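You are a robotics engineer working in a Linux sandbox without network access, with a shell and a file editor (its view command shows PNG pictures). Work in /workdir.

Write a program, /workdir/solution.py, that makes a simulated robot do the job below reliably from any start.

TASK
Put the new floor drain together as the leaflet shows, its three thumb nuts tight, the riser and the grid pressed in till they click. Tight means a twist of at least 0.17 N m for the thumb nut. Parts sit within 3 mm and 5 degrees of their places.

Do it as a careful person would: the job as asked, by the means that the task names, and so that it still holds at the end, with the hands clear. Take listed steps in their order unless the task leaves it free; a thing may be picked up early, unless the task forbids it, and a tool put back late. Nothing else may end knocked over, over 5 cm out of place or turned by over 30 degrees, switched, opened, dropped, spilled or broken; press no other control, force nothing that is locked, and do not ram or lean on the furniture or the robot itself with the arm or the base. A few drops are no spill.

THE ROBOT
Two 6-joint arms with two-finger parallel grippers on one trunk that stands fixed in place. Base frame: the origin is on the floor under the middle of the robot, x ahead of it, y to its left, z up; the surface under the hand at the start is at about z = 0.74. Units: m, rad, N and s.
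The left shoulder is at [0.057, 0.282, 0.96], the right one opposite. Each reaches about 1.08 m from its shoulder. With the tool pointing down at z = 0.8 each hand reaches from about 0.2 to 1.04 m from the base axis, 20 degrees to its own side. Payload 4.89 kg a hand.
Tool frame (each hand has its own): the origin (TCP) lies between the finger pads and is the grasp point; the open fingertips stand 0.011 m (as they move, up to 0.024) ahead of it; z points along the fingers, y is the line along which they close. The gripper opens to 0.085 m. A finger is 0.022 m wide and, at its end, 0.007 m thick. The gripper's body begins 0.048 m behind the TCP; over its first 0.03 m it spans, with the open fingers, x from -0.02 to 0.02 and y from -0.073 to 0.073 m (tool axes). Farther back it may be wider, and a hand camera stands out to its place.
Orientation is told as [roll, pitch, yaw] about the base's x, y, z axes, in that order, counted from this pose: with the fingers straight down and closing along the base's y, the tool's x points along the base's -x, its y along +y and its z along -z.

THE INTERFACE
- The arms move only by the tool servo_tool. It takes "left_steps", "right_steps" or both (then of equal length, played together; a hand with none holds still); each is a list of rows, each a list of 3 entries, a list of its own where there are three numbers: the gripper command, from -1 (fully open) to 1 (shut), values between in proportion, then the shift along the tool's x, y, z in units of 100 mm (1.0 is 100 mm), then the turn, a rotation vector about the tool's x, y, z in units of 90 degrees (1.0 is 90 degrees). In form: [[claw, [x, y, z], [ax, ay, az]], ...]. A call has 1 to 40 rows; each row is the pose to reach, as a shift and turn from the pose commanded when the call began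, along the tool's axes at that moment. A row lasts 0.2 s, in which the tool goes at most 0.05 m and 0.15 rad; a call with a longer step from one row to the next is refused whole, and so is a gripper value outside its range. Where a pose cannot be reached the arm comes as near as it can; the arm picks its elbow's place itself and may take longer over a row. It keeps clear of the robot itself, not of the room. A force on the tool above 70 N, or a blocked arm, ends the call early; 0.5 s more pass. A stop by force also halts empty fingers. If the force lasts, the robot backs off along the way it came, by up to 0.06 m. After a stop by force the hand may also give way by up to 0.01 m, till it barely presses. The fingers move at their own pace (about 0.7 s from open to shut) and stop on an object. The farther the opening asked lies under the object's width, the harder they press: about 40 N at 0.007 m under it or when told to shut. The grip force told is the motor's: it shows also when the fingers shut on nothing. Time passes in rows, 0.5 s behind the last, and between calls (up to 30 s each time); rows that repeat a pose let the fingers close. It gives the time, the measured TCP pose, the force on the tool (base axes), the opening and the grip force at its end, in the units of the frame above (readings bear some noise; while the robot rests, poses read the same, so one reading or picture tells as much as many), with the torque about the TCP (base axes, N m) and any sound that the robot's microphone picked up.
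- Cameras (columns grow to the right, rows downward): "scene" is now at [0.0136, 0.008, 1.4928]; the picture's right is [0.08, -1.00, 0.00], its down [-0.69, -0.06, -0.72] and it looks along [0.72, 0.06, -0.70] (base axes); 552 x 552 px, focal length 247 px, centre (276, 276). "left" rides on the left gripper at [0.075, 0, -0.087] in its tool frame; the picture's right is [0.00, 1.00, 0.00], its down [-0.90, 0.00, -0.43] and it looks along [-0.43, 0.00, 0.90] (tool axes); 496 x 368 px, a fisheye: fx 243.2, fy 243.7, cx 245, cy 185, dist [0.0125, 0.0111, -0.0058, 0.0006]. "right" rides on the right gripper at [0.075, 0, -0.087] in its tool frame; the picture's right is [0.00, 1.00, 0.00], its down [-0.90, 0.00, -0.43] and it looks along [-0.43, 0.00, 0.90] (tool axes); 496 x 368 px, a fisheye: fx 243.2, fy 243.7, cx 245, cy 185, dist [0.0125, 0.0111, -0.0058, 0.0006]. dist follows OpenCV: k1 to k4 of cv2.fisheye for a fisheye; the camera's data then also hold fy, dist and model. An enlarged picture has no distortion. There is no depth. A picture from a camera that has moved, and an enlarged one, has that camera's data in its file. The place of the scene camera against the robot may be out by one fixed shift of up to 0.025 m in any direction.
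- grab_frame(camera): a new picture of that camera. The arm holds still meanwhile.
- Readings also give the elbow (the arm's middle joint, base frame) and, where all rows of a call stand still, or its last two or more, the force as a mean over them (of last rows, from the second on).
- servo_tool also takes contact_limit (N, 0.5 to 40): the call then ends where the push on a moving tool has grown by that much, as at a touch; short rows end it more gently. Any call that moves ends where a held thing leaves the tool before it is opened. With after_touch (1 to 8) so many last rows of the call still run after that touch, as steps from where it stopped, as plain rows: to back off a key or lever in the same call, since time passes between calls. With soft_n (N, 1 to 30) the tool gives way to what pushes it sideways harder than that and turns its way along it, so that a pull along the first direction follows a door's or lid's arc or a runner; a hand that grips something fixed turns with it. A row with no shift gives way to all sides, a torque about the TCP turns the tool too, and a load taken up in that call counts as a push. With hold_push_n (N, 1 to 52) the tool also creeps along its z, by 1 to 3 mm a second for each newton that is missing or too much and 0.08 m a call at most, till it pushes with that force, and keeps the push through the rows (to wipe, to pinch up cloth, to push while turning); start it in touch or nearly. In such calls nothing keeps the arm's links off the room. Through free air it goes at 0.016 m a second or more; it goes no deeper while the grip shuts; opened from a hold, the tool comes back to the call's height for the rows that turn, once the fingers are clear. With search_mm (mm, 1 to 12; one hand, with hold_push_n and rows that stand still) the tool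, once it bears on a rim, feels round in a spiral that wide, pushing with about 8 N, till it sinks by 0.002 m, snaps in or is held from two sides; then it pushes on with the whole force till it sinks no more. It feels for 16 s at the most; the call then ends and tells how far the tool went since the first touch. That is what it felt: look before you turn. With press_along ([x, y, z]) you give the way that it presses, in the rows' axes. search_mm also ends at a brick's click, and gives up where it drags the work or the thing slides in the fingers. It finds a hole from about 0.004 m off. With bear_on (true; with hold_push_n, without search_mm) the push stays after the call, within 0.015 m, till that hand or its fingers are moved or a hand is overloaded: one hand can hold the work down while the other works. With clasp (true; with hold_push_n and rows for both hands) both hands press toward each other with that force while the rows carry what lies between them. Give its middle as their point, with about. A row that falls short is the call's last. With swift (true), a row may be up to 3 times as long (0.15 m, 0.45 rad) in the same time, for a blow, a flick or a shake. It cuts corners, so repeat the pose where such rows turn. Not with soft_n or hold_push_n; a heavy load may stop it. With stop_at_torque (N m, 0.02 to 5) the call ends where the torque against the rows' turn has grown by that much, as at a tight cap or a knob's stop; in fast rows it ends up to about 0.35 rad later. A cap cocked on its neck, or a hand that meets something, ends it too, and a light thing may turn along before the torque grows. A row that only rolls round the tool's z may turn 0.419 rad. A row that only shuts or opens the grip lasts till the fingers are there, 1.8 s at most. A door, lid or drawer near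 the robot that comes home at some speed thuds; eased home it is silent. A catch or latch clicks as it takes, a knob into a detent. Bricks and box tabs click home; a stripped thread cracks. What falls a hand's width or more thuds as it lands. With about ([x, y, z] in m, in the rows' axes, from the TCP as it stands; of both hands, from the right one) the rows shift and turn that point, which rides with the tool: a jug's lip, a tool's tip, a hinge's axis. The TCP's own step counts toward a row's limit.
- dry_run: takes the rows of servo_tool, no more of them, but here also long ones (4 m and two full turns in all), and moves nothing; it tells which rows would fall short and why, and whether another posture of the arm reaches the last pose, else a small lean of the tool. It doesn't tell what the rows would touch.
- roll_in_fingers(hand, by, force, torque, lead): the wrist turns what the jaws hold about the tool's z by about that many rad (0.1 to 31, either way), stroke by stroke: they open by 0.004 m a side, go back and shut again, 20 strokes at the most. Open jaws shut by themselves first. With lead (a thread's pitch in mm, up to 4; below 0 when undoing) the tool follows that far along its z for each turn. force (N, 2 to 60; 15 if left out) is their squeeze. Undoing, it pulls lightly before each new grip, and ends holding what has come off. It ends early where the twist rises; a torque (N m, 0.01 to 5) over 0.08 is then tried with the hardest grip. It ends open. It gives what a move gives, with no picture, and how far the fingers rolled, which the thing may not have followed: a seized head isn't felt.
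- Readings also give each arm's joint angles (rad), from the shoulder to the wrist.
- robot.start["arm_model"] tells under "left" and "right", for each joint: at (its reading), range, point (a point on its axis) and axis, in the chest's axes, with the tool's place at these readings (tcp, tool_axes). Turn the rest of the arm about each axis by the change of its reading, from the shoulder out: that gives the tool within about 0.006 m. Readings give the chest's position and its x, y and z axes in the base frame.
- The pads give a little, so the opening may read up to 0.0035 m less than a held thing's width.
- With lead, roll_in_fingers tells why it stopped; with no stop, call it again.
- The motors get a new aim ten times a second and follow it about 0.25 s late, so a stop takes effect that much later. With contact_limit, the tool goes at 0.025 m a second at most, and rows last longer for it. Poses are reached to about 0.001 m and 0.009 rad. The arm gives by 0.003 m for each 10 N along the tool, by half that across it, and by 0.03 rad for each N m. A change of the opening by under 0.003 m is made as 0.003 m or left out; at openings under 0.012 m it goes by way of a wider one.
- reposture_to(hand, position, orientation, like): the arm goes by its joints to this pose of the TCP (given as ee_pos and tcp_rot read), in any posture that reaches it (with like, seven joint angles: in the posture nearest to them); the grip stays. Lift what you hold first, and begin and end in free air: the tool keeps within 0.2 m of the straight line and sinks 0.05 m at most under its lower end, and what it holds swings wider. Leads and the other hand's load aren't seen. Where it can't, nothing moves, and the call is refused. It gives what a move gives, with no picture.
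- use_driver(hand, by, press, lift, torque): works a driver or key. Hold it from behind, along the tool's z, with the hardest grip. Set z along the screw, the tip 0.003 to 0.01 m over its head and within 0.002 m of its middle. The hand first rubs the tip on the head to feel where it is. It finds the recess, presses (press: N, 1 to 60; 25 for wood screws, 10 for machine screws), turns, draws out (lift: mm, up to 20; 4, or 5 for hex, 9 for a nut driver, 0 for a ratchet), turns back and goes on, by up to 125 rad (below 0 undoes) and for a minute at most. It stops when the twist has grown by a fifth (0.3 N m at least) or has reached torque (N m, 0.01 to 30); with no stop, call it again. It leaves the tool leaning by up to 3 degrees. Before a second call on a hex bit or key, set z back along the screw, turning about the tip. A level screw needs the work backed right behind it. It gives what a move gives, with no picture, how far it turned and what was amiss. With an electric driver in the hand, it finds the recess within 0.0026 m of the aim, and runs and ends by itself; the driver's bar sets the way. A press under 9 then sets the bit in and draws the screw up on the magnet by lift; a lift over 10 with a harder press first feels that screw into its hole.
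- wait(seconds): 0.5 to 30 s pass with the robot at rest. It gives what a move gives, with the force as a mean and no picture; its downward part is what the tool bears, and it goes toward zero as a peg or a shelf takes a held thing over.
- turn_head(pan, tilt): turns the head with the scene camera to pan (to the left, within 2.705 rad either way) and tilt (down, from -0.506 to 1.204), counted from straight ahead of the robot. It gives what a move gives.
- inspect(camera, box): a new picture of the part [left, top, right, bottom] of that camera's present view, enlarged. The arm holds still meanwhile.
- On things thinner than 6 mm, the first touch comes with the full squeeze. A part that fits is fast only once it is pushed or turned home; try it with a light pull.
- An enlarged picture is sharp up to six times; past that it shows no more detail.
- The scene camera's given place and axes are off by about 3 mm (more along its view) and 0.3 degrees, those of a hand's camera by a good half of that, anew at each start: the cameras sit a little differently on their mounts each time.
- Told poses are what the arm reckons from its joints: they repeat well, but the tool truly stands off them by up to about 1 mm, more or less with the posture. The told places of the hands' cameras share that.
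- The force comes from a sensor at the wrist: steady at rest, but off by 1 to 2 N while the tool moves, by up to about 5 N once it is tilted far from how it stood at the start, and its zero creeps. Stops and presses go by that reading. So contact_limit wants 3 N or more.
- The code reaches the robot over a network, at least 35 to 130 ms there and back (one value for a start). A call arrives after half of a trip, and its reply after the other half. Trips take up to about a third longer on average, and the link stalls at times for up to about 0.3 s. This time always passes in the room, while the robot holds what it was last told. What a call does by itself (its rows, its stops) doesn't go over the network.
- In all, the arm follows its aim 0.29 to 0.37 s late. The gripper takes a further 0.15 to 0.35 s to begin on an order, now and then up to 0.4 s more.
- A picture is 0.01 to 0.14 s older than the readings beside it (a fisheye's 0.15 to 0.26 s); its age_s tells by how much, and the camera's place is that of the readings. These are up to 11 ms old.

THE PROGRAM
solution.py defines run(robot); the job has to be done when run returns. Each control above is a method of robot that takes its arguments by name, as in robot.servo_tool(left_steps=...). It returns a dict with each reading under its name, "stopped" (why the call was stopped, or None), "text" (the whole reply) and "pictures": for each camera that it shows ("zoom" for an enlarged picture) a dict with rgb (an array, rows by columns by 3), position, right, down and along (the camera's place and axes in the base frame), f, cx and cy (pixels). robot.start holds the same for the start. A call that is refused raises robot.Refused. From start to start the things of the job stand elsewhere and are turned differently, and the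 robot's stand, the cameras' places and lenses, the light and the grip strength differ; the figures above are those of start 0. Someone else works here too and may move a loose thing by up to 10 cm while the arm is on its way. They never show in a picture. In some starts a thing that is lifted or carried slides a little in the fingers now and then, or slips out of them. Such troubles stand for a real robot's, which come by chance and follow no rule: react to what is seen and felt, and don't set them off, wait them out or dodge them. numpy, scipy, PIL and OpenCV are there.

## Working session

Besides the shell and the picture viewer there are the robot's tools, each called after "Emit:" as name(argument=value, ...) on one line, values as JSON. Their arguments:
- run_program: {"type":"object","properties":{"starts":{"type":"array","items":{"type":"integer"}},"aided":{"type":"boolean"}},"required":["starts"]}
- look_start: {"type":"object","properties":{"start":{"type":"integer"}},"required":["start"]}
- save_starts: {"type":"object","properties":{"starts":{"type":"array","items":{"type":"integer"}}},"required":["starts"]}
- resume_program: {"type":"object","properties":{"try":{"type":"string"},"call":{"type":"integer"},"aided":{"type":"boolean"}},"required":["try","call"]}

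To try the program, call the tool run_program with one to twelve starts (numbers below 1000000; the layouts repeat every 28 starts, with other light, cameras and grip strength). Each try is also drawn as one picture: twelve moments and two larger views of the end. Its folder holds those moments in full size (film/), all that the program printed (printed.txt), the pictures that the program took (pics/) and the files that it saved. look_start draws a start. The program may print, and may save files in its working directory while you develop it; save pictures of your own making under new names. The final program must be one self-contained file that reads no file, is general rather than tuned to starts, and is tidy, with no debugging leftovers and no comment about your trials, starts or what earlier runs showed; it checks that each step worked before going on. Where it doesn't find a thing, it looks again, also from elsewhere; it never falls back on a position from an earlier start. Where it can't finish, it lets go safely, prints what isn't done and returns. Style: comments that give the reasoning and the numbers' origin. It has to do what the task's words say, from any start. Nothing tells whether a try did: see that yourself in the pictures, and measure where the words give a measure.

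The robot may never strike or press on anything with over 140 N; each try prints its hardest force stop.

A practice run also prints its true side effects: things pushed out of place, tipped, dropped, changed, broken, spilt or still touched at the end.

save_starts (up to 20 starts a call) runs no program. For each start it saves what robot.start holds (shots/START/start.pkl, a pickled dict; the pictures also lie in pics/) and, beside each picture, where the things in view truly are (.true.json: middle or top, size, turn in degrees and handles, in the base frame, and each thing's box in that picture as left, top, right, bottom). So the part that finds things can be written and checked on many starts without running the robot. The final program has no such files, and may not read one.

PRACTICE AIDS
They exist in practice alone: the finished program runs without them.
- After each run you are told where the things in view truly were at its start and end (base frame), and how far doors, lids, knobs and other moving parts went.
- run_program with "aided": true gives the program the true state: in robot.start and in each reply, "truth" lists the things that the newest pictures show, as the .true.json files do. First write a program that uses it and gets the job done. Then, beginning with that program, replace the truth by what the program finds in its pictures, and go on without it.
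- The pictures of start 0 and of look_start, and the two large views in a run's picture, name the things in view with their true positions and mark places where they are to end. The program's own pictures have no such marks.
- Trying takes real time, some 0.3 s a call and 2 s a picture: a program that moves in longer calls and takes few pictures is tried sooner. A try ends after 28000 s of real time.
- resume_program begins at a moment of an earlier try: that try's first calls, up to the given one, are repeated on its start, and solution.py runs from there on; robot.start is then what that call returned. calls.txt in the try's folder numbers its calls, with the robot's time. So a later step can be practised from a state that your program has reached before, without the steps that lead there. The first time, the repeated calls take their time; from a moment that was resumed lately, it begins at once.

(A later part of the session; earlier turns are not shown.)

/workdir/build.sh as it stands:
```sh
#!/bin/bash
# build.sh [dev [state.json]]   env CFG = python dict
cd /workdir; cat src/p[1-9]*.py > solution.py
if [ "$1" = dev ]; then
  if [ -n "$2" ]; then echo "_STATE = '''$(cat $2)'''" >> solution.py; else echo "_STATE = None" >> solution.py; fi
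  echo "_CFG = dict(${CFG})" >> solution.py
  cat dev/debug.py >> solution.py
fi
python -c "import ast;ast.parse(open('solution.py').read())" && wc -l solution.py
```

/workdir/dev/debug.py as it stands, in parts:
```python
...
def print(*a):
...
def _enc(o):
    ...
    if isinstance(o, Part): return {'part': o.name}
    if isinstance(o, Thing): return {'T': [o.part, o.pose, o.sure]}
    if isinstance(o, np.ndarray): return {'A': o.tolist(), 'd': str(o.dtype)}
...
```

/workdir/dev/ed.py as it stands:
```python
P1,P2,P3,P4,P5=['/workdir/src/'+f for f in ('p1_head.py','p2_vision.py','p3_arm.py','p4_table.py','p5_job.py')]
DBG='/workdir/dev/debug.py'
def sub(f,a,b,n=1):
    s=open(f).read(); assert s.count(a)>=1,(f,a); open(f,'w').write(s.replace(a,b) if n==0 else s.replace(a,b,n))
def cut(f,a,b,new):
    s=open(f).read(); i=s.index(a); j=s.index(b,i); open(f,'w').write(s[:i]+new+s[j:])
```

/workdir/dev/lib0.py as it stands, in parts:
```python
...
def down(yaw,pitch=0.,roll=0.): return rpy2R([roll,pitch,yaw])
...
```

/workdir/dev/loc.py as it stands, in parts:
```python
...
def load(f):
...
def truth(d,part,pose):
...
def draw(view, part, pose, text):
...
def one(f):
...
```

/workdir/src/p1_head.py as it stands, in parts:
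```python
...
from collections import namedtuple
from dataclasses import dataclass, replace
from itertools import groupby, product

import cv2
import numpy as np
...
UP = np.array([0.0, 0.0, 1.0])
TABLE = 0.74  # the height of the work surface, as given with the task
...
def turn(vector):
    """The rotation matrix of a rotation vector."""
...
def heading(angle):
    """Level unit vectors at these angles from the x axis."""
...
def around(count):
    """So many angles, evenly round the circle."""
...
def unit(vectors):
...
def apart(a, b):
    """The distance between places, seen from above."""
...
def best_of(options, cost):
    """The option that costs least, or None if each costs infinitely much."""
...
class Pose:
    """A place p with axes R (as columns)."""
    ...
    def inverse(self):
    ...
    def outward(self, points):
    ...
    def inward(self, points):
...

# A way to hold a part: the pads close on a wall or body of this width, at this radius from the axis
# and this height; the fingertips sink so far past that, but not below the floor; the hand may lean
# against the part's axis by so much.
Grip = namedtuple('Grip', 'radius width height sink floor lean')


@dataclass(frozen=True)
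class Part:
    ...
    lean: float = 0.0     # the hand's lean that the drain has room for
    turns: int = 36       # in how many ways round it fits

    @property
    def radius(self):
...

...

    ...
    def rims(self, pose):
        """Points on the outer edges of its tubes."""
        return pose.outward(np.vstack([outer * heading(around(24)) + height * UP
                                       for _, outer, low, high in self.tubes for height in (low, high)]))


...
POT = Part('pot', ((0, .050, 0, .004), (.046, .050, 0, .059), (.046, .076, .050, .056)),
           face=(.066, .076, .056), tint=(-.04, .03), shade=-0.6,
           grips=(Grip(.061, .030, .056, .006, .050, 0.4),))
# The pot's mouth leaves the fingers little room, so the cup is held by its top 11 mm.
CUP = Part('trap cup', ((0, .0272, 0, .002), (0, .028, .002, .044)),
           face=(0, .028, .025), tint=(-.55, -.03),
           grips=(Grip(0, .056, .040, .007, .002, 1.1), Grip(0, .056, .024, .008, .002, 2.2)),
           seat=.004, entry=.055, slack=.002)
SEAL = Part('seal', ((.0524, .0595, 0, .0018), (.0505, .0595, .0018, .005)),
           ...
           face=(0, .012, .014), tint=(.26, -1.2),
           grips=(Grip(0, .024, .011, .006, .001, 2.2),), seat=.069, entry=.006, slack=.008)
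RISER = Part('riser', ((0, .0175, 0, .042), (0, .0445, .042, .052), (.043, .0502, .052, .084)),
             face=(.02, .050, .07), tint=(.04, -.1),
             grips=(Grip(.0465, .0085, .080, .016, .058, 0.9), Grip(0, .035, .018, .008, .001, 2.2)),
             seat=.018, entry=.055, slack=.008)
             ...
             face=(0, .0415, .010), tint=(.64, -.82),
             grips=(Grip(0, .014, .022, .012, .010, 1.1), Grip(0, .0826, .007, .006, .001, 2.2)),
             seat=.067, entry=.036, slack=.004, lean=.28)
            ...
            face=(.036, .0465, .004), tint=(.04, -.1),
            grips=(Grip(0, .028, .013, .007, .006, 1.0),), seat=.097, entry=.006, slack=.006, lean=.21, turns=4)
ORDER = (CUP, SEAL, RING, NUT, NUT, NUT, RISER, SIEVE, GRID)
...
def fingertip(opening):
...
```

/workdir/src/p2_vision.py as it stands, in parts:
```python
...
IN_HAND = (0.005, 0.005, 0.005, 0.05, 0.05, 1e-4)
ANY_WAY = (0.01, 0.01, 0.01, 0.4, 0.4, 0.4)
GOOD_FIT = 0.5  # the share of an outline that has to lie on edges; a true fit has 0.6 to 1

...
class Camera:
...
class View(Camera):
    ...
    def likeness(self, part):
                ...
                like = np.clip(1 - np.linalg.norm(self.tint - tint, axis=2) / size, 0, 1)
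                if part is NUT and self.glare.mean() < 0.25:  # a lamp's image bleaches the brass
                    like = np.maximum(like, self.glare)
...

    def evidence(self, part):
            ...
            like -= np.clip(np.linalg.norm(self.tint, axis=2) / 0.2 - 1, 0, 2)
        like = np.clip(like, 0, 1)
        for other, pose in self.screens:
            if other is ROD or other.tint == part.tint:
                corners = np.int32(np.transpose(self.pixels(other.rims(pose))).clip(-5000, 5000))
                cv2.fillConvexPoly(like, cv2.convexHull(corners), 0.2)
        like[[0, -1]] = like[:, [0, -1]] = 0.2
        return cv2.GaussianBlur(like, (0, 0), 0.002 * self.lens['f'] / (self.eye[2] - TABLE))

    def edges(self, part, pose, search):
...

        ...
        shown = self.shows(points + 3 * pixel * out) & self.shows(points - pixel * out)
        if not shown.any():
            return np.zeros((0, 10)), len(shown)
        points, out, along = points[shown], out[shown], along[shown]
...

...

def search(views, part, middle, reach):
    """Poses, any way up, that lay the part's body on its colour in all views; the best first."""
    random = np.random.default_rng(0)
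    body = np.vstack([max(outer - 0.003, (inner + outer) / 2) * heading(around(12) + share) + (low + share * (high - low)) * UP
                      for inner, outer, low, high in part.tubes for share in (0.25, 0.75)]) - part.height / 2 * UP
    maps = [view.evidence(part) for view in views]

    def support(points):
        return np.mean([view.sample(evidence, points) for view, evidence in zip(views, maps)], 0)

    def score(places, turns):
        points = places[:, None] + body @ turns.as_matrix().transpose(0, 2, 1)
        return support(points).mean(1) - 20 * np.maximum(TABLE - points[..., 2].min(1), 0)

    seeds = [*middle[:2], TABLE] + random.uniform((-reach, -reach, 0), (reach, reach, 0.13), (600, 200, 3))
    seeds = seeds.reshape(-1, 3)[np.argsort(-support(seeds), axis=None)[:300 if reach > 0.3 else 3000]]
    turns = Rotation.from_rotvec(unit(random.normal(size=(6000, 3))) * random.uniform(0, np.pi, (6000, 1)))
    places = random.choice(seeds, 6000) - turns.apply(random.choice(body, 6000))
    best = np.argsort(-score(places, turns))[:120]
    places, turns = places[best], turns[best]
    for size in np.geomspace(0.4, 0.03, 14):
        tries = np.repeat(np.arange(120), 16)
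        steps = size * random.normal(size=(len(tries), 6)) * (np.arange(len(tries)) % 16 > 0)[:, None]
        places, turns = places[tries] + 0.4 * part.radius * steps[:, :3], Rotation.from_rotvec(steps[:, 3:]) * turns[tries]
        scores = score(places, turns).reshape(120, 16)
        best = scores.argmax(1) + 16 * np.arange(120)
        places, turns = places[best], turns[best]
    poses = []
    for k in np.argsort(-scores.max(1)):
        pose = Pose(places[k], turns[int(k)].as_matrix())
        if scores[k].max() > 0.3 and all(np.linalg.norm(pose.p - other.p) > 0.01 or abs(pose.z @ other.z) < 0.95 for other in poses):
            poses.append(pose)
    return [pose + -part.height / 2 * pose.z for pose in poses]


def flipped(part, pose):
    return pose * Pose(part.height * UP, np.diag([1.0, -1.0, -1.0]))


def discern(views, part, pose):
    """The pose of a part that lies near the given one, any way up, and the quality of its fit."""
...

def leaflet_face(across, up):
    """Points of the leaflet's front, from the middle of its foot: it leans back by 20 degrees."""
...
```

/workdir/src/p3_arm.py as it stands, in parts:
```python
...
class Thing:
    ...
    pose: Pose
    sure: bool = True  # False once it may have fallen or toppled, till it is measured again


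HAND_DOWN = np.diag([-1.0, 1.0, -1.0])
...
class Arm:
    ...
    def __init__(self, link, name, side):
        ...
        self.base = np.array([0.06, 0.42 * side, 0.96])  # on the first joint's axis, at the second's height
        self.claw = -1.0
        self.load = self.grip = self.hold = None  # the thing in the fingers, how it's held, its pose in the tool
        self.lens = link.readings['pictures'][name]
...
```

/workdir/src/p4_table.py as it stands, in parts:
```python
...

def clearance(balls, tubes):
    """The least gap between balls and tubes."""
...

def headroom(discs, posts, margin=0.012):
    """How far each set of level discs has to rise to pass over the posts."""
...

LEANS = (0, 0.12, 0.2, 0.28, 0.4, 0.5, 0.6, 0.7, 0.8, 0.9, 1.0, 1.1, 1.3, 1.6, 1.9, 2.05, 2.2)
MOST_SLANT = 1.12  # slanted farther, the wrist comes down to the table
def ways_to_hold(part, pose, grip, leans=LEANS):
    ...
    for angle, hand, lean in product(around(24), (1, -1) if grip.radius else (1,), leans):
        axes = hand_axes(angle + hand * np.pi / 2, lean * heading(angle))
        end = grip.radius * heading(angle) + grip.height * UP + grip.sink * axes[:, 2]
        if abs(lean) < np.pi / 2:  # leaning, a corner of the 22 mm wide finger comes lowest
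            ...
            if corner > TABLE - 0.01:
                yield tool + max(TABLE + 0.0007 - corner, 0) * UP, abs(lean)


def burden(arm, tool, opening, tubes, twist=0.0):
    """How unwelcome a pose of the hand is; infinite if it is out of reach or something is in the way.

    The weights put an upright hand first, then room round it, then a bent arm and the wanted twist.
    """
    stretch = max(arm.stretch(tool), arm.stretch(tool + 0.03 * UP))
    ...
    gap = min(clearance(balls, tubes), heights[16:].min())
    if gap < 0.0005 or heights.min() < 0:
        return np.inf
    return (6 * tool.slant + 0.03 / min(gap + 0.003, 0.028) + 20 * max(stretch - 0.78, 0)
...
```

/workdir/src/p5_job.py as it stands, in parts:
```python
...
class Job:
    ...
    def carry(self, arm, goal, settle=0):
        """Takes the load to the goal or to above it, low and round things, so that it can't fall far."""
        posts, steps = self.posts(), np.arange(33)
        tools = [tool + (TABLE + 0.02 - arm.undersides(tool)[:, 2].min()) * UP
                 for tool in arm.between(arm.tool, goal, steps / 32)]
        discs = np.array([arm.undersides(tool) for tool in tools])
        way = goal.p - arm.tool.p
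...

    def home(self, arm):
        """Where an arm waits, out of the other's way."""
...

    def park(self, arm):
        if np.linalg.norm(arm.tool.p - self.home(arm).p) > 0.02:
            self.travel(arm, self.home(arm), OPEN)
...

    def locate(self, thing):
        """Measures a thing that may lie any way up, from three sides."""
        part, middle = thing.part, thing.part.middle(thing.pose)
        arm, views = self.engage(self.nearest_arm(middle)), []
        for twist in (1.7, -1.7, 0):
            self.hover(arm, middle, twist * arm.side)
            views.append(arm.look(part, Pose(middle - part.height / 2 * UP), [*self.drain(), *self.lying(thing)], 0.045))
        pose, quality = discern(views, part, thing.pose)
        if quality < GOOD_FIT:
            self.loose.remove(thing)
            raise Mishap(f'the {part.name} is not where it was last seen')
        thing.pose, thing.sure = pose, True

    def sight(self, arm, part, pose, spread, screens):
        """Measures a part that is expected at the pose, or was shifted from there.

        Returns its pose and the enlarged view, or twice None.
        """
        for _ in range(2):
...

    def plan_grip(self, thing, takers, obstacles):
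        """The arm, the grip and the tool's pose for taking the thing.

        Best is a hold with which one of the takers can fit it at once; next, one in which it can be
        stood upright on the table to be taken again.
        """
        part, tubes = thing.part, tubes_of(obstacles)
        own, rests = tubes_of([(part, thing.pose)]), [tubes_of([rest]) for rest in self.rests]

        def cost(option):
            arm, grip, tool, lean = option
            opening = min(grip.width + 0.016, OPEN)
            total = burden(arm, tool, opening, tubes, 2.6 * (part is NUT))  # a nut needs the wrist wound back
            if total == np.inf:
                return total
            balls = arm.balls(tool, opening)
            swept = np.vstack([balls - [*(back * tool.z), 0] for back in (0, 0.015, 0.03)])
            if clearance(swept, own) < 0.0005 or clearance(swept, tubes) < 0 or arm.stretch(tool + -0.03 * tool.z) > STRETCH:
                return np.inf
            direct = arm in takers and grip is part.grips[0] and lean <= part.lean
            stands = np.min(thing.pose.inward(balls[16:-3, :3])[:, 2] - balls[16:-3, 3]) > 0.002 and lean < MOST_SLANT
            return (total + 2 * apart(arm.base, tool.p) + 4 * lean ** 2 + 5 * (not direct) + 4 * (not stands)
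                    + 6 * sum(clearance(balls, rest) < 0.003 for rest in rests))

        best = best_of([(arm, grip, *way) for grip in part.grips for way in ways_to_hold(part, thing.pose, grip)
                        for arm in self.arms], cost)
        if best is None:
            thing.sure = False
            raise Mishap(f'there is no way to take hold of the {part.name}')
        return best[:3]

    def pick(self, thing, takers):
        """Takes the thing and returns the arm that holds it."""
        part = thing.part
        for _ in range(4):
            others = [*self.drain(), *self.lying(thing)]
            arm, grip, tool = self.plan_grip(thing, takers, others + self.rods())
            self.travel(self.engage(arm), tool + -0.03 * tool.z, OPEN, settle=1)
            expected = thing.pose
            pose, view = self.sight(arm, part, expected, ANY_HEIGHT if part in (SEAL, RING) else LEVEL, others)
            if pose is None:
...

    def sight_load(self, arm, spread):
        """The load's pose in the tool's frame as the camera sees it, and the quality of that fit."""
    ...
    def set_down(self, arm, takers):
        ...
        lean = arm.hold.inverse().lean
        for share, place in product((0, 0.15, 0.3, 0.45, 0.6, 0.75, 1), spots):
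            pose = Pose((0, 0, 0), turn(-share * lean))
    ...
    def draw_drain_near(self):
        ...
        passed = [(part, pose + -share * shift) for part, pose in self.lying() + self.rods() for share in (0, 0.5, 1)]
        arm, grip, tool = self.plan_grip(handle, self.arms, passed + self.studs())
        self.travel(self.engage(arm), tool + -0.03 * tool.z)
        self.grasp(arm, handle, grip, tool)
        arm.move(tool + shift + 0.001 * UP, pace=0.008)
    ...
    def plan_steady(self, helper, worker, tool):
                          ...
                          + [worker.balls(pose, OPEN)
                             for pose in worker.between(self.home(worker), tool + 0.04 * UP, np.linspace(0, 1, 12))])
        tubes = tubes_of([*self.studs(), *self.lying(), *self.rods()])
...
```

```bash
cd /workdir; cat > /tmp/e.py <<'E'
exec(open('/workdir/dev/ed.py').read())
sub(P1,"""    turns: int = 36       # in how many ways round it fits
""","""    turns: int = 36       # in how many ways round it fits
    tilts: tuple = (0,)   # those in which it lies still on a level surface
""")
sub(P1,"around(24)) + height * UP\n","around(48)) + height * UP\n")
sub(P1,"seat=.004, entry=.055, slack=.002)","seat=.004, entry=.055, slack=.002, tilts=(0, np.pi / 2))")
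sub(P1,"seat=.069, entry=.006, slack=.008)","seat=.069, entry=.006, slack=.008,\n           tilts=(0, 1.0, np.pi / 2, np.pi))")
sub(P2,"ANY_WAY = ","ANY_HEADING = (0.01, 0.01, 0.005, 1e-4, 1e-4, 0.4)\nANY_WAY = ")
sub(P2,"""        if not shown.any():
""","""        if part is CUP:  # deep in the pot, it is too dark to show its colour
            shown &= self.sample(self.light, points - 0.0015 * out) > DARK
        if not shown.any():
""")
sub(P2,"GOOD_FIT = ","DARK = -1.5\nGOOD_FIT = ")
cut(P2,"        like = np.clip(like, 0, 1)\n        for other","        like[[0, -1]]",'''        like = np.clip(like, 0, 1)
        masks = [other.rims(pose) for other, pose in self.screens if other is ROD or other.tint == part.tint]
        masks += [pose.outward(0.046 * heading(around(24)) + POT.height * UP)
                  for other, pose in self.screens if other is POT and part is SEAL]
        for mask in masks:
            cv2.fillConvexPoly(like, cv2.convexHull(np.int32(np.transpose(self.pixels(mask)).clip(-5000, 5000))), 0.2)
''')
cut(P2,"def search(","def leaflet_face",'''def search(views, part, middle, reach):
    """Poses, any way up, that lay the part's body on its colour in all views; the best first.

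    6000 random poses through places of the right colour are scored, and the best 120 climb by
    ever smaller random steps. The seed is fixed, so the same pictures give the same answer.
    """
    random = np.random.default_rng(0)
    count = 24 if part in (SEAL, RING) else 12
    body = np.vstack([max(outer - 0.003, (inner + outer) / 2) * heading(around(count) + share)
                      + (low + share * (high - low) - part.height / 2) * UP
                      for inner, outer, low, high in part.tubes for share in (0.25, 0.75)])
    maps = [view.evidence(part) for view in views]
    solids = tubes_of([screen for screen in views[0].screens if screen[0] is POT])

    def support(points):
        return np.mean([view.sample(evidence, points) for view, evidence in zip(views, maps)], 0)

    def score(places, turns):
        points = places[:, None] + body @ turns.as_matrix().transpose(0, 2, 1)
        return support(points).mean(1) + 30 * np.minimum(gaps(points, solids).min(1), 0)

    seeds = [*middle[:2], TABLE] + random.uniform((-reach, -reach, 0), (reach, reach, 0.13), (600, 200, 3))
    seeds = seeds.reshape(-1, 3)[np.argsort(-support(seeds), axis=None)[:300 if reach > 0.3 else 3000]]
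    turns = Rotation.from_rotvec(unit(random.normal(size=(6000, 3))) * random.uniform(0, np.pi, (6000, 1)))
    places = random.choice(seeds, 6000) - turns.apply(random.choice(body, 6000))
    best = np.argsort(-score(places, turns))[:120]
    places, turns = places[best], turns[best]
    for size in np.geomspace(0.4, 0.03, 14):
        tries = np.repeat(np.arange(120), 16)
        steps = size * random.normal(size=(len(tries), 6)) * (np.arange(len(tries)) % 16 > 0)[:, None]
        places, turns = places[tries] + 0.4 * part.radius * steps[:, :3], Rotation.from_rotvec(steps[:, 3:]) * turns[tries]
        scores = score(places, turns).reshape(120, 16)
        best = scores.argmax(1) + 16 * np.arange(120)
        places, turns = places[best], turns[best]
    poses = []
    for k in np.argsort(-scores.max(1)):
        pose = Pose(places[k], turns[int(k)].as_matrix())
        known = any(np.linalg.norm(pose.p - other.p) < 0.01 and abs(pose.z @ other.z) > 0.95 for other in poses)
        if scores[k].max() > 0.3 and not known:
            poses.append(pose)
    return [pose + -part.height / 2 * pose.z for pose in poses]


def flipped(part, pose):
    """The pose with the part's ends exchanged."""
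    return pose * Pose(part.height * UP, np.diag([1.0, -1.0, -1.0]))


def discern(views, part, pose):
    """The pose of a part that lies near the given one, any way up, and the quality of its fit."""
    solids = tubes_of(views[0].screens)

    def attempt(start, spread, bonus=0.0):
        """A fit and its merit: a part neither floats nor sinks into something by more than a fit's error."""
        found, quality = fit(views, part, start, spread, 0.005)
        gap = gaps(part.rims(found), solids).min()
        return quality + bonus - np.clip(50 * (gap - 0.001), 0, 0.15) + 50 * min(gap + 0.001, 0), found, quality

    def resting(near):
        """Outlines tell little of a stubby part's tilt, so those in which it lies still are preferred."""
        middle, bottom = part.middle(near), max(part.rims(near)[:, 2].min(), TABLE)
        for tilt in part.tilts:
            for yaw in around(8 if 0 < tilt < np.pi else 1):
                start = Pose((0, 0, 0), turn(tilt * heading(yaw)))
                start += [*(middle - part.middle(start))[:2], bottom - part.rims(start)[:, 2].min()]
                yield attempt(start, ANY_HEADING, 0.08)

    starts = search(views, part, part.middle(pose), 0.08)[:6]
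    starts += [flipped(part, start) for start in starts if part not in (CUP, SEAL, RING)]
    best = max((attempt(start, ANY_WAY) for start in [pose, *starts]), key=lambda result: result[0])
    _, found, quality = max([best, *resting(best[1])], key=lambda result: result[0])
    if found.z[2] < 0 and part in (CUP, SEAL, RING):  # their outlines are the same either way up
        found = flipped(part, found)
    if part is CUP:
        # Its inside is dark, about -1.3, and its underside as bright as the table. Where neither end
        # shows, it is taken to lie as it was laid down.
        end = found.outward(0.018 * heading(around(24)) + CUP.height * UP)
        closed = np.median([view.sample(view.light, end) for view in views]) > -0.5
        if closed if found.tilt < 1.1 else found.z @ pose.z < 0:
            found = flipped(part, found)
    return found, quality


''')
cut(P4,"def clearance(","def headroom",'''def distances(points, tubes):
    """How far each point is from the nearest tube; less than zero inside one."""
    way = points[..., None, :] - tubes[:, :3]
    along = np.sum(way * tubes[:, 3:6], -1)
    out = np.sqrt(np.maximum(np.sum(way ** 2, -1) - along ** 2, 0))
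    inner, outer, low, high = tubes[:, 6:].T
    beyond = np.stack([np.maximum(inner - out, out - outer), np.maximum(low - along, along - high)])
    return np.min(np.hypot(*np.maximum(beyond, 0)) + np.minimum(beyond.max(0), 0), -1, initial=1.0)


def gaps(points, tubes):
    """The same, with the table counted in."""
    return np.minimum(distances(points, tubes), points[..., 2] - TABLE)


def clearance(balls, tubes):
    """The least gap between balls and tubes."""
    return np.min(distances(balls[:, :3], tubes) - balls[:, 3])


''')
E
python /tmp/e.py; time python dev/loc.py '022*' '023*' -v | awk '/BAD/ || /cup/ || /nut/ || / of /'
```

```text
ok  022_0:047 cup q=0.54 e=[-1.1 -0.8  0.6] tilt 0/0 z=0.766 3s
ok  022_1:052 cup q=0.91 e=[ 1.   0.4 -1.5] tilt 0/0 z=0.762 3s
ok  022_1:077 cup q=0.88 e=[-0.8  0.8 -0.4] tilt 0/0 z=0.762 3s
ok  022_1:100 cup q=0.52 e=[-0.1  1.1  0.6] tilt 0/0 z=0.766 3s
BAD 022_1:340 riser q=0.17 e=[ -3.3 -15.   41.3] tilt 139/0 z=0.801 4s
ok  023_0:055 cup q=0.84 e=[-1.3 -0.8 -0.5] tilt 0/0 z=0.762 3s
ok  023_0:072 cup q=0.64 e=[-0.9 -0.6 -1.4] tilt 0/0 z=0.762 3s
ok  023_0:089 cup q=0.79 e=[-1.2 -0.7 -0.3] tilt 0/0 z=0.762 3s
ok  023_0:110 cup q=0.92 e=[-0.9 -0.5  0.4] tilt 90/90 z=0.767 3s
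ok  023_0:128 cup q=0.92 e=[-0.9 -0.5  0.1] tilt 0/0 z=0.762 3s
ok  023_0:151 cup q=0.57 e=[-0.3 -0.9  0.5] tilt 0/0 z=0.766 3s
ok  023_0:169 cup q=0.55 e=[-0.7 -0.8  0.1] tilt 0/0 z=0.766 3s
BAD 023_0:186 cup q=0.49 e=[-0.8 -0.7 -0.6] tilt 0/0 z=0.766 3s
ok  023_0:203 cup q=0.58 e=[-0.7 -0.8 -0.2] tilt 0/0 z=0.766 3s
ok  023_3:054 cup q=0.52 e=[0.6 2.2 0.2] tilt 19/25 z=0.771 3s
ok  023_3:071 cup q=0.84 e=[-0.7  0.4  0.6] tilt 26/25 z=0.771 3s
ok  023_3:093 cup q=0.91 e=[ 0.2 -0.  -0. ] tilt 21/20 z=0.77 3s
ok  023_3:131 cup q=0.64 e=[0.1 0.5 0.2] tilt 0/0 z=0.766 3s
ok  023_4:056 cup q=0.79 e=[-0.2  0.1 -0.9] tilt 0/0 z=0.762 3s
ok  023_4:073 cup q=0.74 e=[-0.2 -0.  -1. ] tilt 0/0 z=0.762 3s
ok  023_4:093 cup q=0.97 e=[-0.1  0.1 -0.9] tilt 88/91 z=0.768 3s
ok  023_4:112 cup q=0.89 e=[-0.6  0.2 -0.7] tilt 0/0 z=0.762 3s
ok  023_4:135 cup q=0.63 e=[0.  0.4 0.6] tilt 0/0 z=0.766 3s
ok  023_5:055 cup q=0.52 e=[-0.1  1.9  0.6] tilt 90/90 z=0.772 3s
ok  023_5:072 cup q=0.70 e=[-0.3  1.6  2.1] tilt 93/90 z=0.772 3s
ok  023_5:089 cup q=0.75 e=[-0.3  1.6  2.1] tilt 92/90 z=0.772 3s
BAD 023_5:106 cup q=0.78 e=[-0.1  1.6  2.3] tilt 88/90 z=0.772 3s
ok  023_5:123 cup q=0.76 e=[-0.2  1.6  1.9] tilt 87/90 z=0.772 3s
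BAD 023_5:140 cup q=0.70 e=[-0.3  1.8  2.4] tilt 87/90 z=0.772 3s
ok  023_6:057 cup q=0.97 e=[ 0.2 -0.  -0.8] tilt 161/161 z=0.77 3s
ok  023_6:079 cup q=0.90 e=[ 0.1 -0.5 -0.6] tilt 180/180 z=0.762 3s
ok  023_6:103 cup q=0.65 e=[ 0.2 -1.3  0.2] tilt 180/180 z=0.766 3s
ok  023_6:275 nut q=0.83 e=[-0.2 -0.7 -0.7] tilt 0/0 z=0.748 5s
ok  023_6:296 nut q=0.63 e=[ 0.1 -0.9 -1.2] tilt 90/90 z=0.752 5s
ok  023_6:322 nut q=0.60 e=[-0.  -0.9 -1.6] tilt 90/90 z=0.752 5s
ok  023_6:348 nut q=0.66 e=[-0.2 -0.7 -1. ] tilt 88/90 z=0.752 5s
ok  023_6:371 nut q=0.87 e=[ 0.4 -1.2 -0. ] tilt 0/0 z=0.748 5s
ok  023_6:433 nut q=0.87 e=[ 0.1 -0.7 -0.7] tilt 0/0 z=0.748 5s
ok  023_6:454 nut q=0.82 e=[-0.6 -0.7 -1.3] tilt 62/57 z=0.751 5s
ok  023_9:066 cup q=0.88 e=[ 0.3 -0.8 -0.7] tilt 90/90 z=0.768 3s
ok  023_9:086 cup q=0.88 e=[-0.9 -1.4 -0.5] tilt 0/0 z=0.762 3s
ok  023_9:109 cup q=0.60 e=[-1.1 -0.3  0.5] tilt 3/0 z=0.766 3s
BAD 023_9:145 seal q=0.46 e=[5.8 1.7 1.7] tilt 14/10 z=0.809 3s
BAD 023_9:235 seal q=0.47 e=[  5.7  -4.7 -18.1] tilt 34/10 z=0.809 3s
69 of 75
real	2m11.115s
user	4m12.827s
sys	0m4.892s
```

```bash
cd /workdir; cat > /tmp/t1.py <<'E'
exec(open('/workdir/dev/loc.py').read().split("if __name__")[0])
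ims=[]
for f in ['023_start0/loc_186','022_start1/loc_340']:
    d,views,part=load(f'/workdir/runs/{f}.pkl'); t=truth(d,part,Pose(*d['pose']))
    p,q=fit(views,part,Pose(np.array(t['centre'])-part.height/2*UP),LEVEL,0.005); print(q, gaps(part.rims(p),tubes_of(views[0].screens)).min())
    v=views[1]
    ims.append(np.hstack([cv2.resize(x,(400,400)) for x in (draw(v,part,p,''), cv2.cvtColor(np.uint8(np.clip(v.likeness(part),0,1)*255),8), cv2.cvtColor(np.uint8(np.clip((v.light+3)/3,0,1)*255),8))]))
cv2.imwrite('/tmp/m.jpg',np.vstack(ims))
E
python /tmp/t1.py; ls runs/022_start1/loc*.jpg
```

```text
0.4910671854213445 -0.0009397700272163433
0.6294773928361714 -0.01193883190020342
runs/022_start1/loc_052.jpg
runs/022_start1/loc_077.jpg
runs/022_start1/loc_100.jpg
runs/022_start1/loc_127.jpg
runs/022_start1/loc_152.jpg
runs/022_start1/loc_340.jpg
runs/022_start1/loc_377.jpg
runs/022_start1/loc_401.jpg
```

View /tmp/m.jpg

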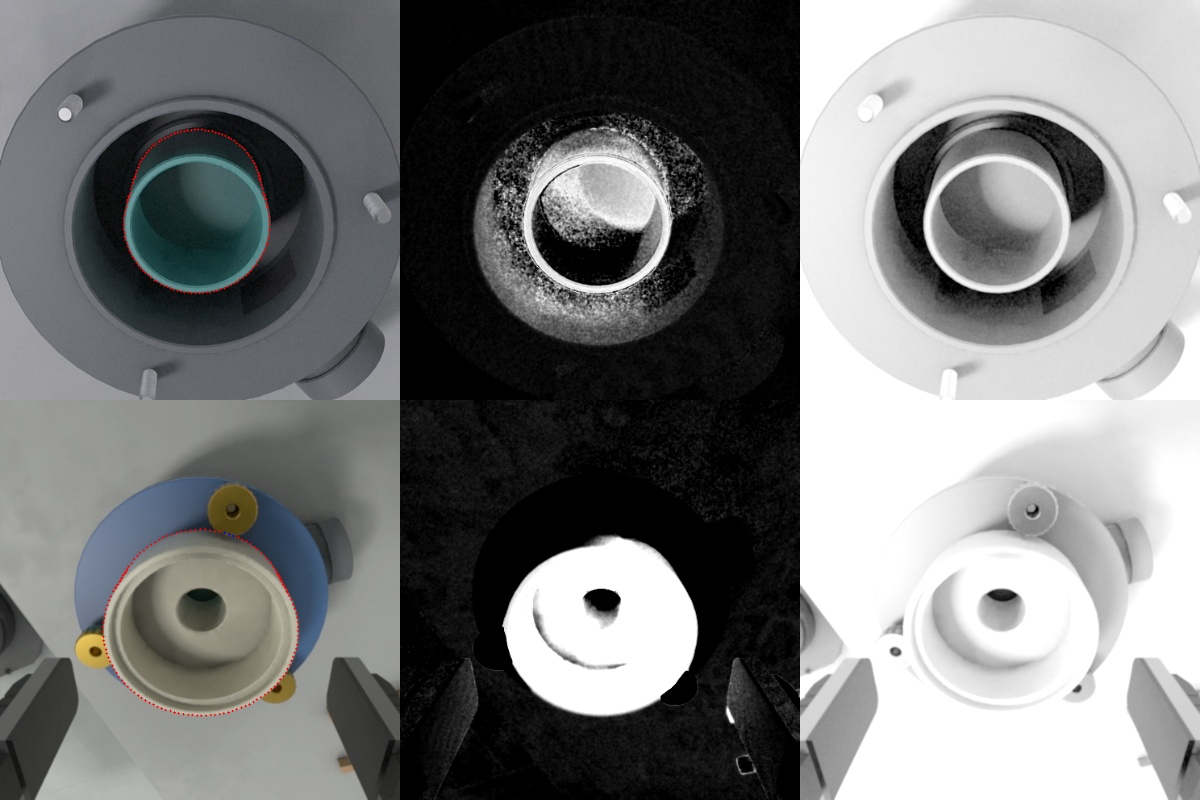

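```bash
cd /workdir; cat > /tmp/e.py <<'E'
exec(open('/workdir/dev/ed.py').read())
sub(P1,"((0, .0272, 0, .002), (0, .028, .002, .044))","((0, .0272, 0, .002), (.0255, .028, .002, .044))")
sub(P1,"((0, .0175, 0, .042), (0, .0445, .042, .052), (.043, .0502, .052, .084))","((0, .0175, 0, .042), (0, .0445, .042, .049), (.043, .0445, .049, .052),\n                      (.043, .0502, .052, .079), (.047, .0502, .079, .084))")
sub(P2,"solids = tubes_of(views[0].screens)","solids = tubes_of([screen for screen in views[0].screens if screen[0] is not STUD])")
sub(P2,"""                if part is NUT and self.glare""","""                if part is CUP:  # it casts its colour on the dark walls of the pot
                    like *= np.clip((self.light - GATE[0]) / GATE[1], 0, 1)
                if part is NUT and self.glare""")
sub(P2,"DARK = -1.5\n","DARK = -1.5\nGATE = (-2.0, 0.6)\n")
E
python /tmp/e.py; cat > /tmp/t1.py <<'E'
exec(open('/workdir/dev/loc.py').read().split("if __name__")[0])
S=[]
for f in ['022_start0/loc_047','022_start1/loc_100','023_start0/loc_186','023_start3/loc_131','023_start4/loc_135','023_start9/loc_109','023_start6/loc_103','022_start1/loc_077','023_start4/loc_056','023_start0/loc_072','023_start9/loc_086','023_start5/loc_106','023_start5/loc_055','023_start0/loc_110']:
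    d,views,part=load(f'/workdir/runs/{f}.pkl'); t=truth(d,part,Pose(*d['pose']))
    if 30<t['tilt']<150:
        c=[]
        for a in around(12):
            R=turn(np.pi/2*heading(a)); c.append(fit(views,part,Pose(np.array(t['centre'])-part.height/2*R[:,2],R),ANY_HEADING,0.005))
        p=max(c,key=lambda r:r[1])[0]; p+=np.array(t['centre'])-part.middle(p)
    else: p=Pose(np.array(t['centre'])-part.height/2*UP)
    S.append((views,p))
for GATE,DARK in [((-9,1),-9),((-2,.6),-1.5),((-2,1),-1.2),((-1.8,.8),-1.0),((-2.2,1.2),-0.9),((-1.6,.8),-0.8)]:
    o=[];e=[];tt=[]
    for views,p in S:
        for v in views: v.likenesses={}
        r,q=fit(views,CUP,p,ANY_WAY,0.005); o.append(q); e.append(np.linalg.norm(CUP.middle(r)-CUP.middle(p))*1e3); tt.append(np.degrees(np.arccos(min(r.z@p.z,1))))
    print(GATE,DARK,'\n q',np.int32(np.array(o)*100),'\n e',np.array(e),'\n t',np.array(tt))
E
python /tmp/t1.py
```

```text
(-9, 1) -9 
 q [64 65 58 69 71 58 67 88 78 62 89 66 59 91] 
 e [1.1 1.1 1.  0.7 0.8 0.9 1.4 1.2 0.9 1.9 1.8 2.9 3.1 1.1] 
 t [3.8 3.  4.3 2.7 2.4 3.7 2.3 0.2 0.4 1.5 0.2 2.2 3.  0.1]
(-2, 0.6) -1.5 
 q [90 83 88 85 86 77 87 88 82 62 89 86 84 91] 
 e [1.7 1.1 1.  0.4 0.5 1.7 1.3 1.2 0.7 1.9 1.8 2.1 2.2 1.1] 
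 t [0.3 0.2 0.1 0.1 0.2 0.6 0.4 0.2 0.6 1.5 0.2 0.2 0.3 0.1]
(-2, 1) -1.2 
 q [86 85 87 84 86 75 85 88 82 62 89 78 71 91] 
 e [1.6 1.1 1.  0.3 0.4 1.6 1.2 1.2 0.8 1.9 1.8 1.9 2.  1.1] 
 t [0.5 0.4 0.1 0.4 0.1 0.3 0.2 0.2 0.5 1.5 0.2 0.6 1.2 0.1]
(-1.8, 0.8) -1.0 
 q [85 83 85 84 85 73 83 88 82 62 89 73 70 91] 
 e [1.6 1.2 1.1 0.3 0.3 1.6 1.2 1.2 0.8 1.9 1.8 1.9 1.9 1.1] 
 t [0.8 0.9 0.3 0.5 0.1 0.5 0.4 0.2 0.5 1.5 0.2 1.  1.3 0.1]
(-2.2, 1.2) -0.9 
 q [81 82 85 83 84 76 82 88 82 62 89 73 69 91] 
 e [1.6 1.2 1.1 0.3 0.4 1.4 1.2 1.2 0.8 1.9 1.8 2.  2.1 1.1] 
 t [1.4 1.  0.7 0.6 1.2 0.9 0.5 0.2 0.6 1.5 0.2 0.6 1.2 0.2]
(-1.6, 0.8) -0.8 
 q [82 83 85 82 83 70 84 88 82 61 89 70 66 91] 
 e [1.7 1.2 1.1 0.3 0.2 1.5 1.2 1.2 0.8 1.9 1.8 1.8 2.  1.1] 
 t [0.9 0.9 0.5 0.2 0.5 0.5 0.4 0.2 0.5 1.3 0.2 0.6 1.8 0.2]
```

```bash
cd /workdir; cat > /tmp/e.py <<'E'
exec(open('/workdir/dev/ed.py').read())
sub(P2,"np.clip((self.light - GATE[0]) / GATE[1], 0, 1)","np.clip((self.light + 2) / 0.6, 0, 1)")
sub(P2,"DARK = -1.5\nGATE = (-2.0, 0.6)\n","")
sub(P2,"> DARK","> -1.5")
sub(P2,"30 * np.minimum(gaps(points, solids).min(1), 0)","80 * np.minimum(gaps(points, solids).min(1), 0)")
sub(P2,"gap = gaps(part.rims(found), solids).min()\n        return quality + bonus - np.clip(50 * (gap - 0.001), 0, 0.15) + 50 * min(gap + 0.001, 0)","gap = gaps(part.rims(found), solids).min()\n        return quality + bonus - np.clip(50 * (gap - 0.001), 0, 0.15) + 80 * min(gap + 0.001, 0)")
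sub(P2,"""    best = max((attempt(start, ANY_WAY) for start in [pose, *starts]), key=lambda result: result[0])
    _, found, quality = max([best, *resting(best[1])], key=lambda result: result[0])
""","""    best = max((attempt(start, ANY_WAY) for start in [pose, *starts]), key=itemgetter(0))
    if best[2] < 0.7:  # a thin part may have been caught by one of its edges only
        best = max([best, *(attempt(best[1] + 0.005 * way, ANY_WAY) for way in heading(around(6)))], key=itemgetter(0))
    _, found, quality = max([best, *resting(best[1])], key=itemgetter(0))
""")
sub(P1,"from itertools import groupby, product\n","from itertools import groupby, product\nfrom operator import itemgetter\n")
E
python /tmp/e.py; time P="seal riser sieve ring" python dev/loc.py '022*' '023*' -v | awk '/BAD/ || /023_9/ || /023_3/ || /riser/ || /sieve/ || / of /'
```

```text
ok  022_1:340 riser q=0.66 e=[-0.3  0.3 -0.3] tilt 0/0 z=0.801 8s
ok  022_1:377 sieve q=0.80 e=[-0.1  0.7  0.4] tilt 0/0 z=0.754 4s
ok  022_1:401 sieve q=0.64 e=[-0.8  0.4  0.4] tilt 0/0 z=0.82 5s
ok  023_3:163 seal q=0.69 e=[-0.2  1.6 -0.2] tilt 0/2 z=0.801 3s
ok  023_3:180 seal q=0.84 e=[ 0.2  0.7 -0.3] tilt 2/2 z=0.801 3s
ok  023_3:197 seal q=0.85 e=[ 0.2  0.7 -0.6] tilt 3/2 z=0.801 3s
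ok  023_3:214 seal q=0.84 e=[ 0.2  0.5 -0.4] tilt 3/2 z=0.801 3s
ok  023_3:231 seal q=0.85 e=[ 0.3  0.7 -0.3] tilt 2/2 z=0.801 3s
ok  023_3:248 seal q=0.85 e=[ 0.1  0.7 -0.6] tilt 3/2 z=0.801 3s
BAD 023_9:145 seal q=0.62 e=[-0.2 -1.6  2.8] tilt 4/10 z=0.809 4s
ok  023_9:167 seal q=0.85 e=[-0.9 -1.6 -0.3] tilt 9/10 z=0.809 3s
ok  023_9:184 seal q=0.85 e=[-1.1 -1.4 -0.2] tilt 9/10 z=0.809 3s
ok  023_9:201 seal q=0.83 e=[-1.  -1.5 -0.2] tilt 10/10 z=0.809 3s
ok  023_9:218 seal q=0.81 e=[-1.3 -1.4 -0.2] tilt 10/10 z=0.809 3s
ok  023_9:235 seal q=0.85 e=[-1.  -1.3 -0.3] tilt 10/10 z=0.809 3s
33 of 34
real	1m1.455s
user	1m56.194s
sys	0m3.740s
```

```bash
cd /workdir; cat > /tmp/e.py <<'E'
exec(open('/workdir/dev/ed.py').read())
sub(P2,"""    if best[2] < 0.7:  # a thin part may have been caught by one of its edges only
        best = max([best, *(attempt(best[1] + 0.005 * way, ANY_WAY) for way in heading(around(6)))], key=itemgetter(0))
""","""    for shift in 0.005 * np.vstack([np.eye(3), -np.eye(3)]):
        if best[2] < 0.75:  # a thin part may have been caught by one of its edges only
            best = max(best, attempt(best[1] + shift, ANY_WAY), key=itemgetter(0))
""")
cut(P1,"# A way to hold a part","@dataclass(frozen","""# A way to hold a part: the pads close on a wall or body of this width, at this radius from the axis
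# and this height; the fingertips sink so far past that, but not below the floor; the hand may lean
# about its closing line by so much. Canted by a right angle, it comes from the side and takes the faces.
Grip = namedtuple('Grip', 'radius width height sink floor lean cant', defaults=[0])


""")
sub(P1,"""grips=(Grip(0, .056, .040, .007, .002, 1.1), Grip(0, .056, .024, .008, .002, 2.2)),""",
"""grips=(Grip(0, .056, .040, .007, .002, 1.1), Grip(0, .056, .024, .008, .002, 2.2),
                  Grip(0, .056, .004, .007, .002, np.pi), Grip(.023, .044, .022, .007, -1, 0.6, np.pi / 2)),""")
sub(P1,"grips=(Grip(0, .024, .011, .006, .001, 2.2),)","grips=(Grip(0, .024, .011, .006, .001, np.pi),)")
sub(P1,"Grip(0, .035, .018, .008, .001, 2.2)","Grip(0, .035, .018, .008, .001, np.pi)")
sub(P1,"Grip(0, .0826, .007, .006, .001, 2.2)),","Grip(.036, .014, .007, .005, -1, 0.5, 1.75)),")
sub(P1,"grips=(Grip(0, .028, .013, .007, .006, 1.0),), seat","grips=(Grip(0, .028, .013, .007, .006, 1.0), Grip(.042, .0048, .0024, .005, -1, 0.3, 2.04)),\n            seat")
sub(P1,"seat=.097, entry=.006, slack=.006, lean=.21, turns=4)","seat=.097, entry=.006, slack=.006, lean=.21, turns=4, tilts=(0, np.pi))")
sub(P4,"1.9, 2.05, 2.2)","1.9, 2.05, 2.2, 2.5, 2.8, np.pi)")
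sub(P4,"        axes = hand_axes(angle + hand * np.pi / 2, lean * heading(angle))\n","        axes = turn(grip.cant * heading(angle + np.pi / 2)) @ hand_axes(angle + hand * np.pi / 2, lean * heading(angle))\n")
sub(P4,"UP, abs(lean)\n","UP, max(abs(lean), grip.cant)\n")
sub(P4,"""    if gap < 0.0005 or heights.min() < 0:
""","""    if gap < 0.0005 or heights.min() < 0 or np.min(apart(balls, arm.home.p * [1, -1, 1]) - balls[:, 3]) < 0.2:
""")
sub(P4,'''it is out of reach or something is in the way.
''','''it is out of reach or something is in the way.

    The other arm, where it waits, takes up 0.2 m all round.
''')
sub(P3,"        self.claw = -1.0\n","        self.home = Pose([0.55, 0.42 * side, 1.0], hand_axes(0))  # where it waits, out of the other's way\n        self.claw = -1.0\n")
cut(P5,"    def home(self, arm):","    def park","")
sub(P5,"self.home(arm)","arm.home",0); sub(P5,"self.home(worker)","worker.home")
sub(P3,"till it is measured again\n","till it is measured again\n    misses: list = field(default_factory=list)  # the poses of the tool in which taking it has failed\n")
sub(P1,"import dataclass, replace","import dataclass, field")
# carry
cut(P5,"        posts, steps = self.posts(), np.arange(33)","        discs = np.array([arm.und","""        # The table counts as a wide post, for a load that swings lower on the way than at its ends.
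        posts, steps = np.vstack([self.posts(), [0, 0, TABLE + 0.005, 9]]), np.arange(33)
        tools = arm.between(*(tool + (TABLE + 0.02 - arm.undersides(tool)[:, 2].min()) * UP
                              for tool in (arm.tool, goal)), steps / 32)
""")
cut(P5,"    def locate(self, thing):","    def sight(self",'''    def locate(self, thing):
        """Measures a thing that may lie any way up, from three sides; once more if it lay off to one side."""
        part = thing.part
        for _ in range(2):
            middle, views = part.middle(thing.pose), []
            arm = self.engage(self.nearest_arm(middle))
            for twist in (1.7, -1.7, 0):
                self.hover(arm, middle, twist * arm.side)
                views.append(arm.look(part, Pose(middle - part.height / 2 * UP), [*self.drain(), *self.lying(thing)], 0.05))
            thing.pose, quality = discern(views, part, thing.pose)
            if quality < 0.25 or apart(part.middle(thing.pose), middle) < 0.03:
                break
        if quality < GOOD_FIT:
            self.loose.remove(thing)
            raise Mishap(f'the {part.name} is not where it was last seen')
        thing.sure = True

''')
cut(P5,"    def plan_grip(","    def sight_load",'''    def plan_grip(self, thing, takers, obstacles):
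        """The arm, the grip, the tool's pose and the fingers' opening for taking the thing.

        Best is a hold with which one of the takers can fit it at once; next, one in which it can be
        stood upright on the table to be taken again. What has failed before is shunned.
        """
        part, tubes = thing.part, tubes_of(obstacles)
        own, rests = tubes_of([(part, thing.pose)]), [tubes_of([rest]) for rest in self.rests]
        # The shallow grip that fits seal or ring would pinch off one that lies aslant and can give way.
        grips = part.grips[part in (SEAL, RING) and thing.pose.tilt > 0.25:]

        def cost(option):
            arm, grip, tool, opening, lean = option
            total = burden(arm, tool, opening, tubes, 2.6 * (part is NUT))  # a nut needs the wrist wound back
            if total == np.inf:
                return total
            balls = arm.balls(tool, opening)
            swept = np.vstack([balls - [*(back * tool.z), 0] for back in (0, 0.015, 0.03)])
            if clearance(swept, own) < 0.0005 or clearance(swept, tubes) < 0 or arm.stretch(tool + -0.03 * tool.z) > STRETCH:
                return np.inf
            direct = arm in takers and grip is part.grips[0] and lean <= part.lean
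            stands = np.min(thing.pose.inward(balls[16:-3, :3])[:, 2] - balls[16:-3, 3]) > 0.002 and lean < MOST_SLANT
            likeness = sum(np.exp(-np.sum((tool.p - miss.p) ** 2) / 0.03 ** 2 - np.sum((tool.R - miss.R) ** 2))
                           for miss in thing.misses)
            return (total + 2 * apart(arm.base, tool.p) + 4 * min(lean, 1.6) ** 2 + 2 * max(lean - 1.6, 0) * 4
                    + 5 * (not direct) + 4 * (not stands) + 8 * likeness
                    + 6 * sum(clearance(balls, rest) < 0.003 for rest in rests))

        for play in (0.016, 0.008):  # how much wider than the thing the fingers open; less in a tight place
            best = best_of([(arm, grip, tool, grip.width + play, lean) for grip in grips
                            for tool, lean in ways_to_hold(part, thing.pose, grip) for arm in self.arms], cost)
            if best:
                return best[:4]
        thing.sure = False
        raise Mishap(f'there is no way to take hold of the {part.name}')

    def pick(self, thing, takers):
        """Takes the thing and returns the arm that holds it."""
        part = thing.part
        for _ in range(4):
            others = [*self.drain(), *self.lying(thing)]
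            arm, grip, tool, opening = self.plan_grip(thing, takers, others + self.rods())
            thing.misses.append(tool)
            self.travel(self.engage(arm), tool + -0.03 * tool.z, OPEN, settle=1)
            expected = thing.pose
            if expected.tilt < 0.02:  # what lies otherwise has just been measured, and better than one view can
                pose, view = self.sight(arm, part, expected, ANY_HEIGHT if part in (SEAL, RING) else LEVEL, others)
                if pose is None:
                    thing.sure = False
                    raise Mishap(f'the {part.name} is not where it was')
                thing.pose = view.align_holes(pose) if part is RING else view.align_bars(pose) if part is GRID else pose
            if apart(expected.p, thing.pose.p) < 0.012:
                self.grasp(arm, thing, grip, tool + (thing.pose.p - expected.p), opening)
                thing.misses.clear()
                return arm
            thing.misses.pop()
        raise Mishap(f'the {part.name} does not stay put')

    def grasp(self, arm, thing, grip, tool, opening):
        """Goes in along the fingers and shuts them on the thing."""
        thing.sure = False
        arm.aim_fingers(opening)
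        arm.move(arm.within_reach(tool + -0.03 * tool.z), settle=1)
        arm.move(tool, touch=5)
        if np.linalg.norm(arm.tool.p - tool.p) > 0.002:
            raise Mishap(f'the fingers met something on their way to the {thing.part.name}')
        arm.set_fingers(0)
        if not max(grip.width - 0.004, 0.0006) < arm.opening < grip.width + 0.005:
            raise Mishap(f'the fingers missed the {thing.part.name}')
        # The fingers centre the thing along y; along x and z it stays where it was.
        hold = tool.inverse() * thing.pose + arm.tool.inward(tool.p) * [1, 0, 1]
        if grip.cant:  # they also square its faces up, turning it about the pinch
            pinch = Pose((fingertip(grip.width) - grip.sink) * UP)
            hold = pinch * Pose((0, 0, 0), turn(np.cross(hold.z, [0, np.sign(hold.z[1]), 0]))) * pinch.inverse() * hold
        arm.load, arm.grip, arm.hold = thing, grip, hold
        thing.pose, thing.sure = arm.tool * hold, True
        if thing.part is NUT:
            self.first_sight = self.sight_load(arm, ON_TABLE)[0]

''')
sub(P5,"2 * max(lean - 1.6, 0) * 4","8 * max(lean - 1.6, 0)")
sub(P5,"product((0, 0.15, 0.3, 0.45, 0.6, 0.75, 1), spots)","product(np.linspace(0, 1, 16), spots)")
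sub(P5,"arm, grip, tool = self.plan_grip(handle,","arm, grip, tool, opening = self.plan_grip(handle,")
sub(P5,"self.grasp(arm, handle, grip, tool)","self.grasp(arm, handle, grip, tool, opening)")
sub(DBG,"{'T': [o.part, o.pose, o.sure]}","{'T': [o.part, o.pose, o.sure, o.misses]}")
E
python /tmp/e.py; cat dev/plan.py | head -40
```

```text
# offline check of the grip planner and the carry planner on saved starts
import pickle,sys,json,glob,time
exec(''.join(open(f).read() for f in sorted(glob.glob('src/p[1-9]*.py'))))
class R:
    Refused=KeyError
for n in sys.argv[1:]:
    r=R(); r.start=pickle.load(open(f'shots/{n}/start.pkl','rb')); job=Job(r)
    T=[]
    for f in glob.glob(f'shots/{n}/pics/*.true.json'):
        for t in json.load(open(f))['things']:
            if not any(t['name']==u['name'] and t['centre']==u['centre'] for u in T): T.append(t)
    for t in T:
        c=np.array(t['centre'])
        if 'pot' in t['name']:
            a=np.radians(t['yaw']+90); job.pot=Pose([*(c-0.011*heading(a))[:2],TABLE],turn(a*UP))
        elif 'rest' in t['name']: job.rests.append((REST,Pose([*c[:2],TABLE])))
        else:
            for p in set(ORDER):
                if p.name.split()[-1]==t['name'].split()[-1]: job.loose.append(Thing(p,Pose([*c[:2],TABLE+.012*(p in(SEAL,RING))])))
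    job.room=cv2.convexHull(np.float32([t.pose.p[:2] for t in job.loose]+[job.pot.p[:2]]))
    out=[]
    for th in sorted(job.loose,key=lambda t:ORDER.index(t.part)):
        t0=time.time()
        try:
            arm,g,tool=job.plan_grip(th,[a for a in job.arms if job.can_fit(a,th.part)],job.drain()+job.lying(th))
            out.append(f"{th.part.name.split()[-1]}:{arm.name[0]}{th.part.grips.index(g)}"+(f"/{tool.slant:.1f}" if tool.slant>.01 else ''))
        except Mishap as m: out.append(f'{th.part.name} FAIL {np.round(th.pose.p,2)}')
        job.loose.remove(th)
    print(n,np.round(job.pot.p[:2],2),' '.join(out),f'{time.time()-t0:.1f}s')
```

```bash
cd /workdir; sed -i 's/2.5, 2.8, np.pi)/2.5, 2.8, 3.1)/' src/p4_table.py; sed -i 's/arm,g,tool=job/arm,g,tool,_=job/' dev/plan.py; python dev/plan.py 0 1 2 7 8 10 11 12 13; CFG="drop='trap cup,seal,clamp ring,thumb nut,riser,sieve,grid', low=0.15" ./build.sh dev
```

```text
1795 solution.py
Traceback (most recent call last):
  File "/workdir/dev/plan.py", line 25, in <module>
    arm,g,tool,_=job.plan_grip(th,[a for a in job.arms if job.can_fit(a,th.part)],job.drain()+job.lying(th))
                 ~~~~~~~~~~~~~^^^^^^^^^^^^^^^^^^^^^^^^^^^^^^^^^^^^^^^^^^^^^^^^^^^^^^^^^^^^^^^^^^^^^^^^^^^^^^
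  File "<string>", line 1155, in plan_grip
TypeError: slice indices must be integers or None or have an __index__ method
```

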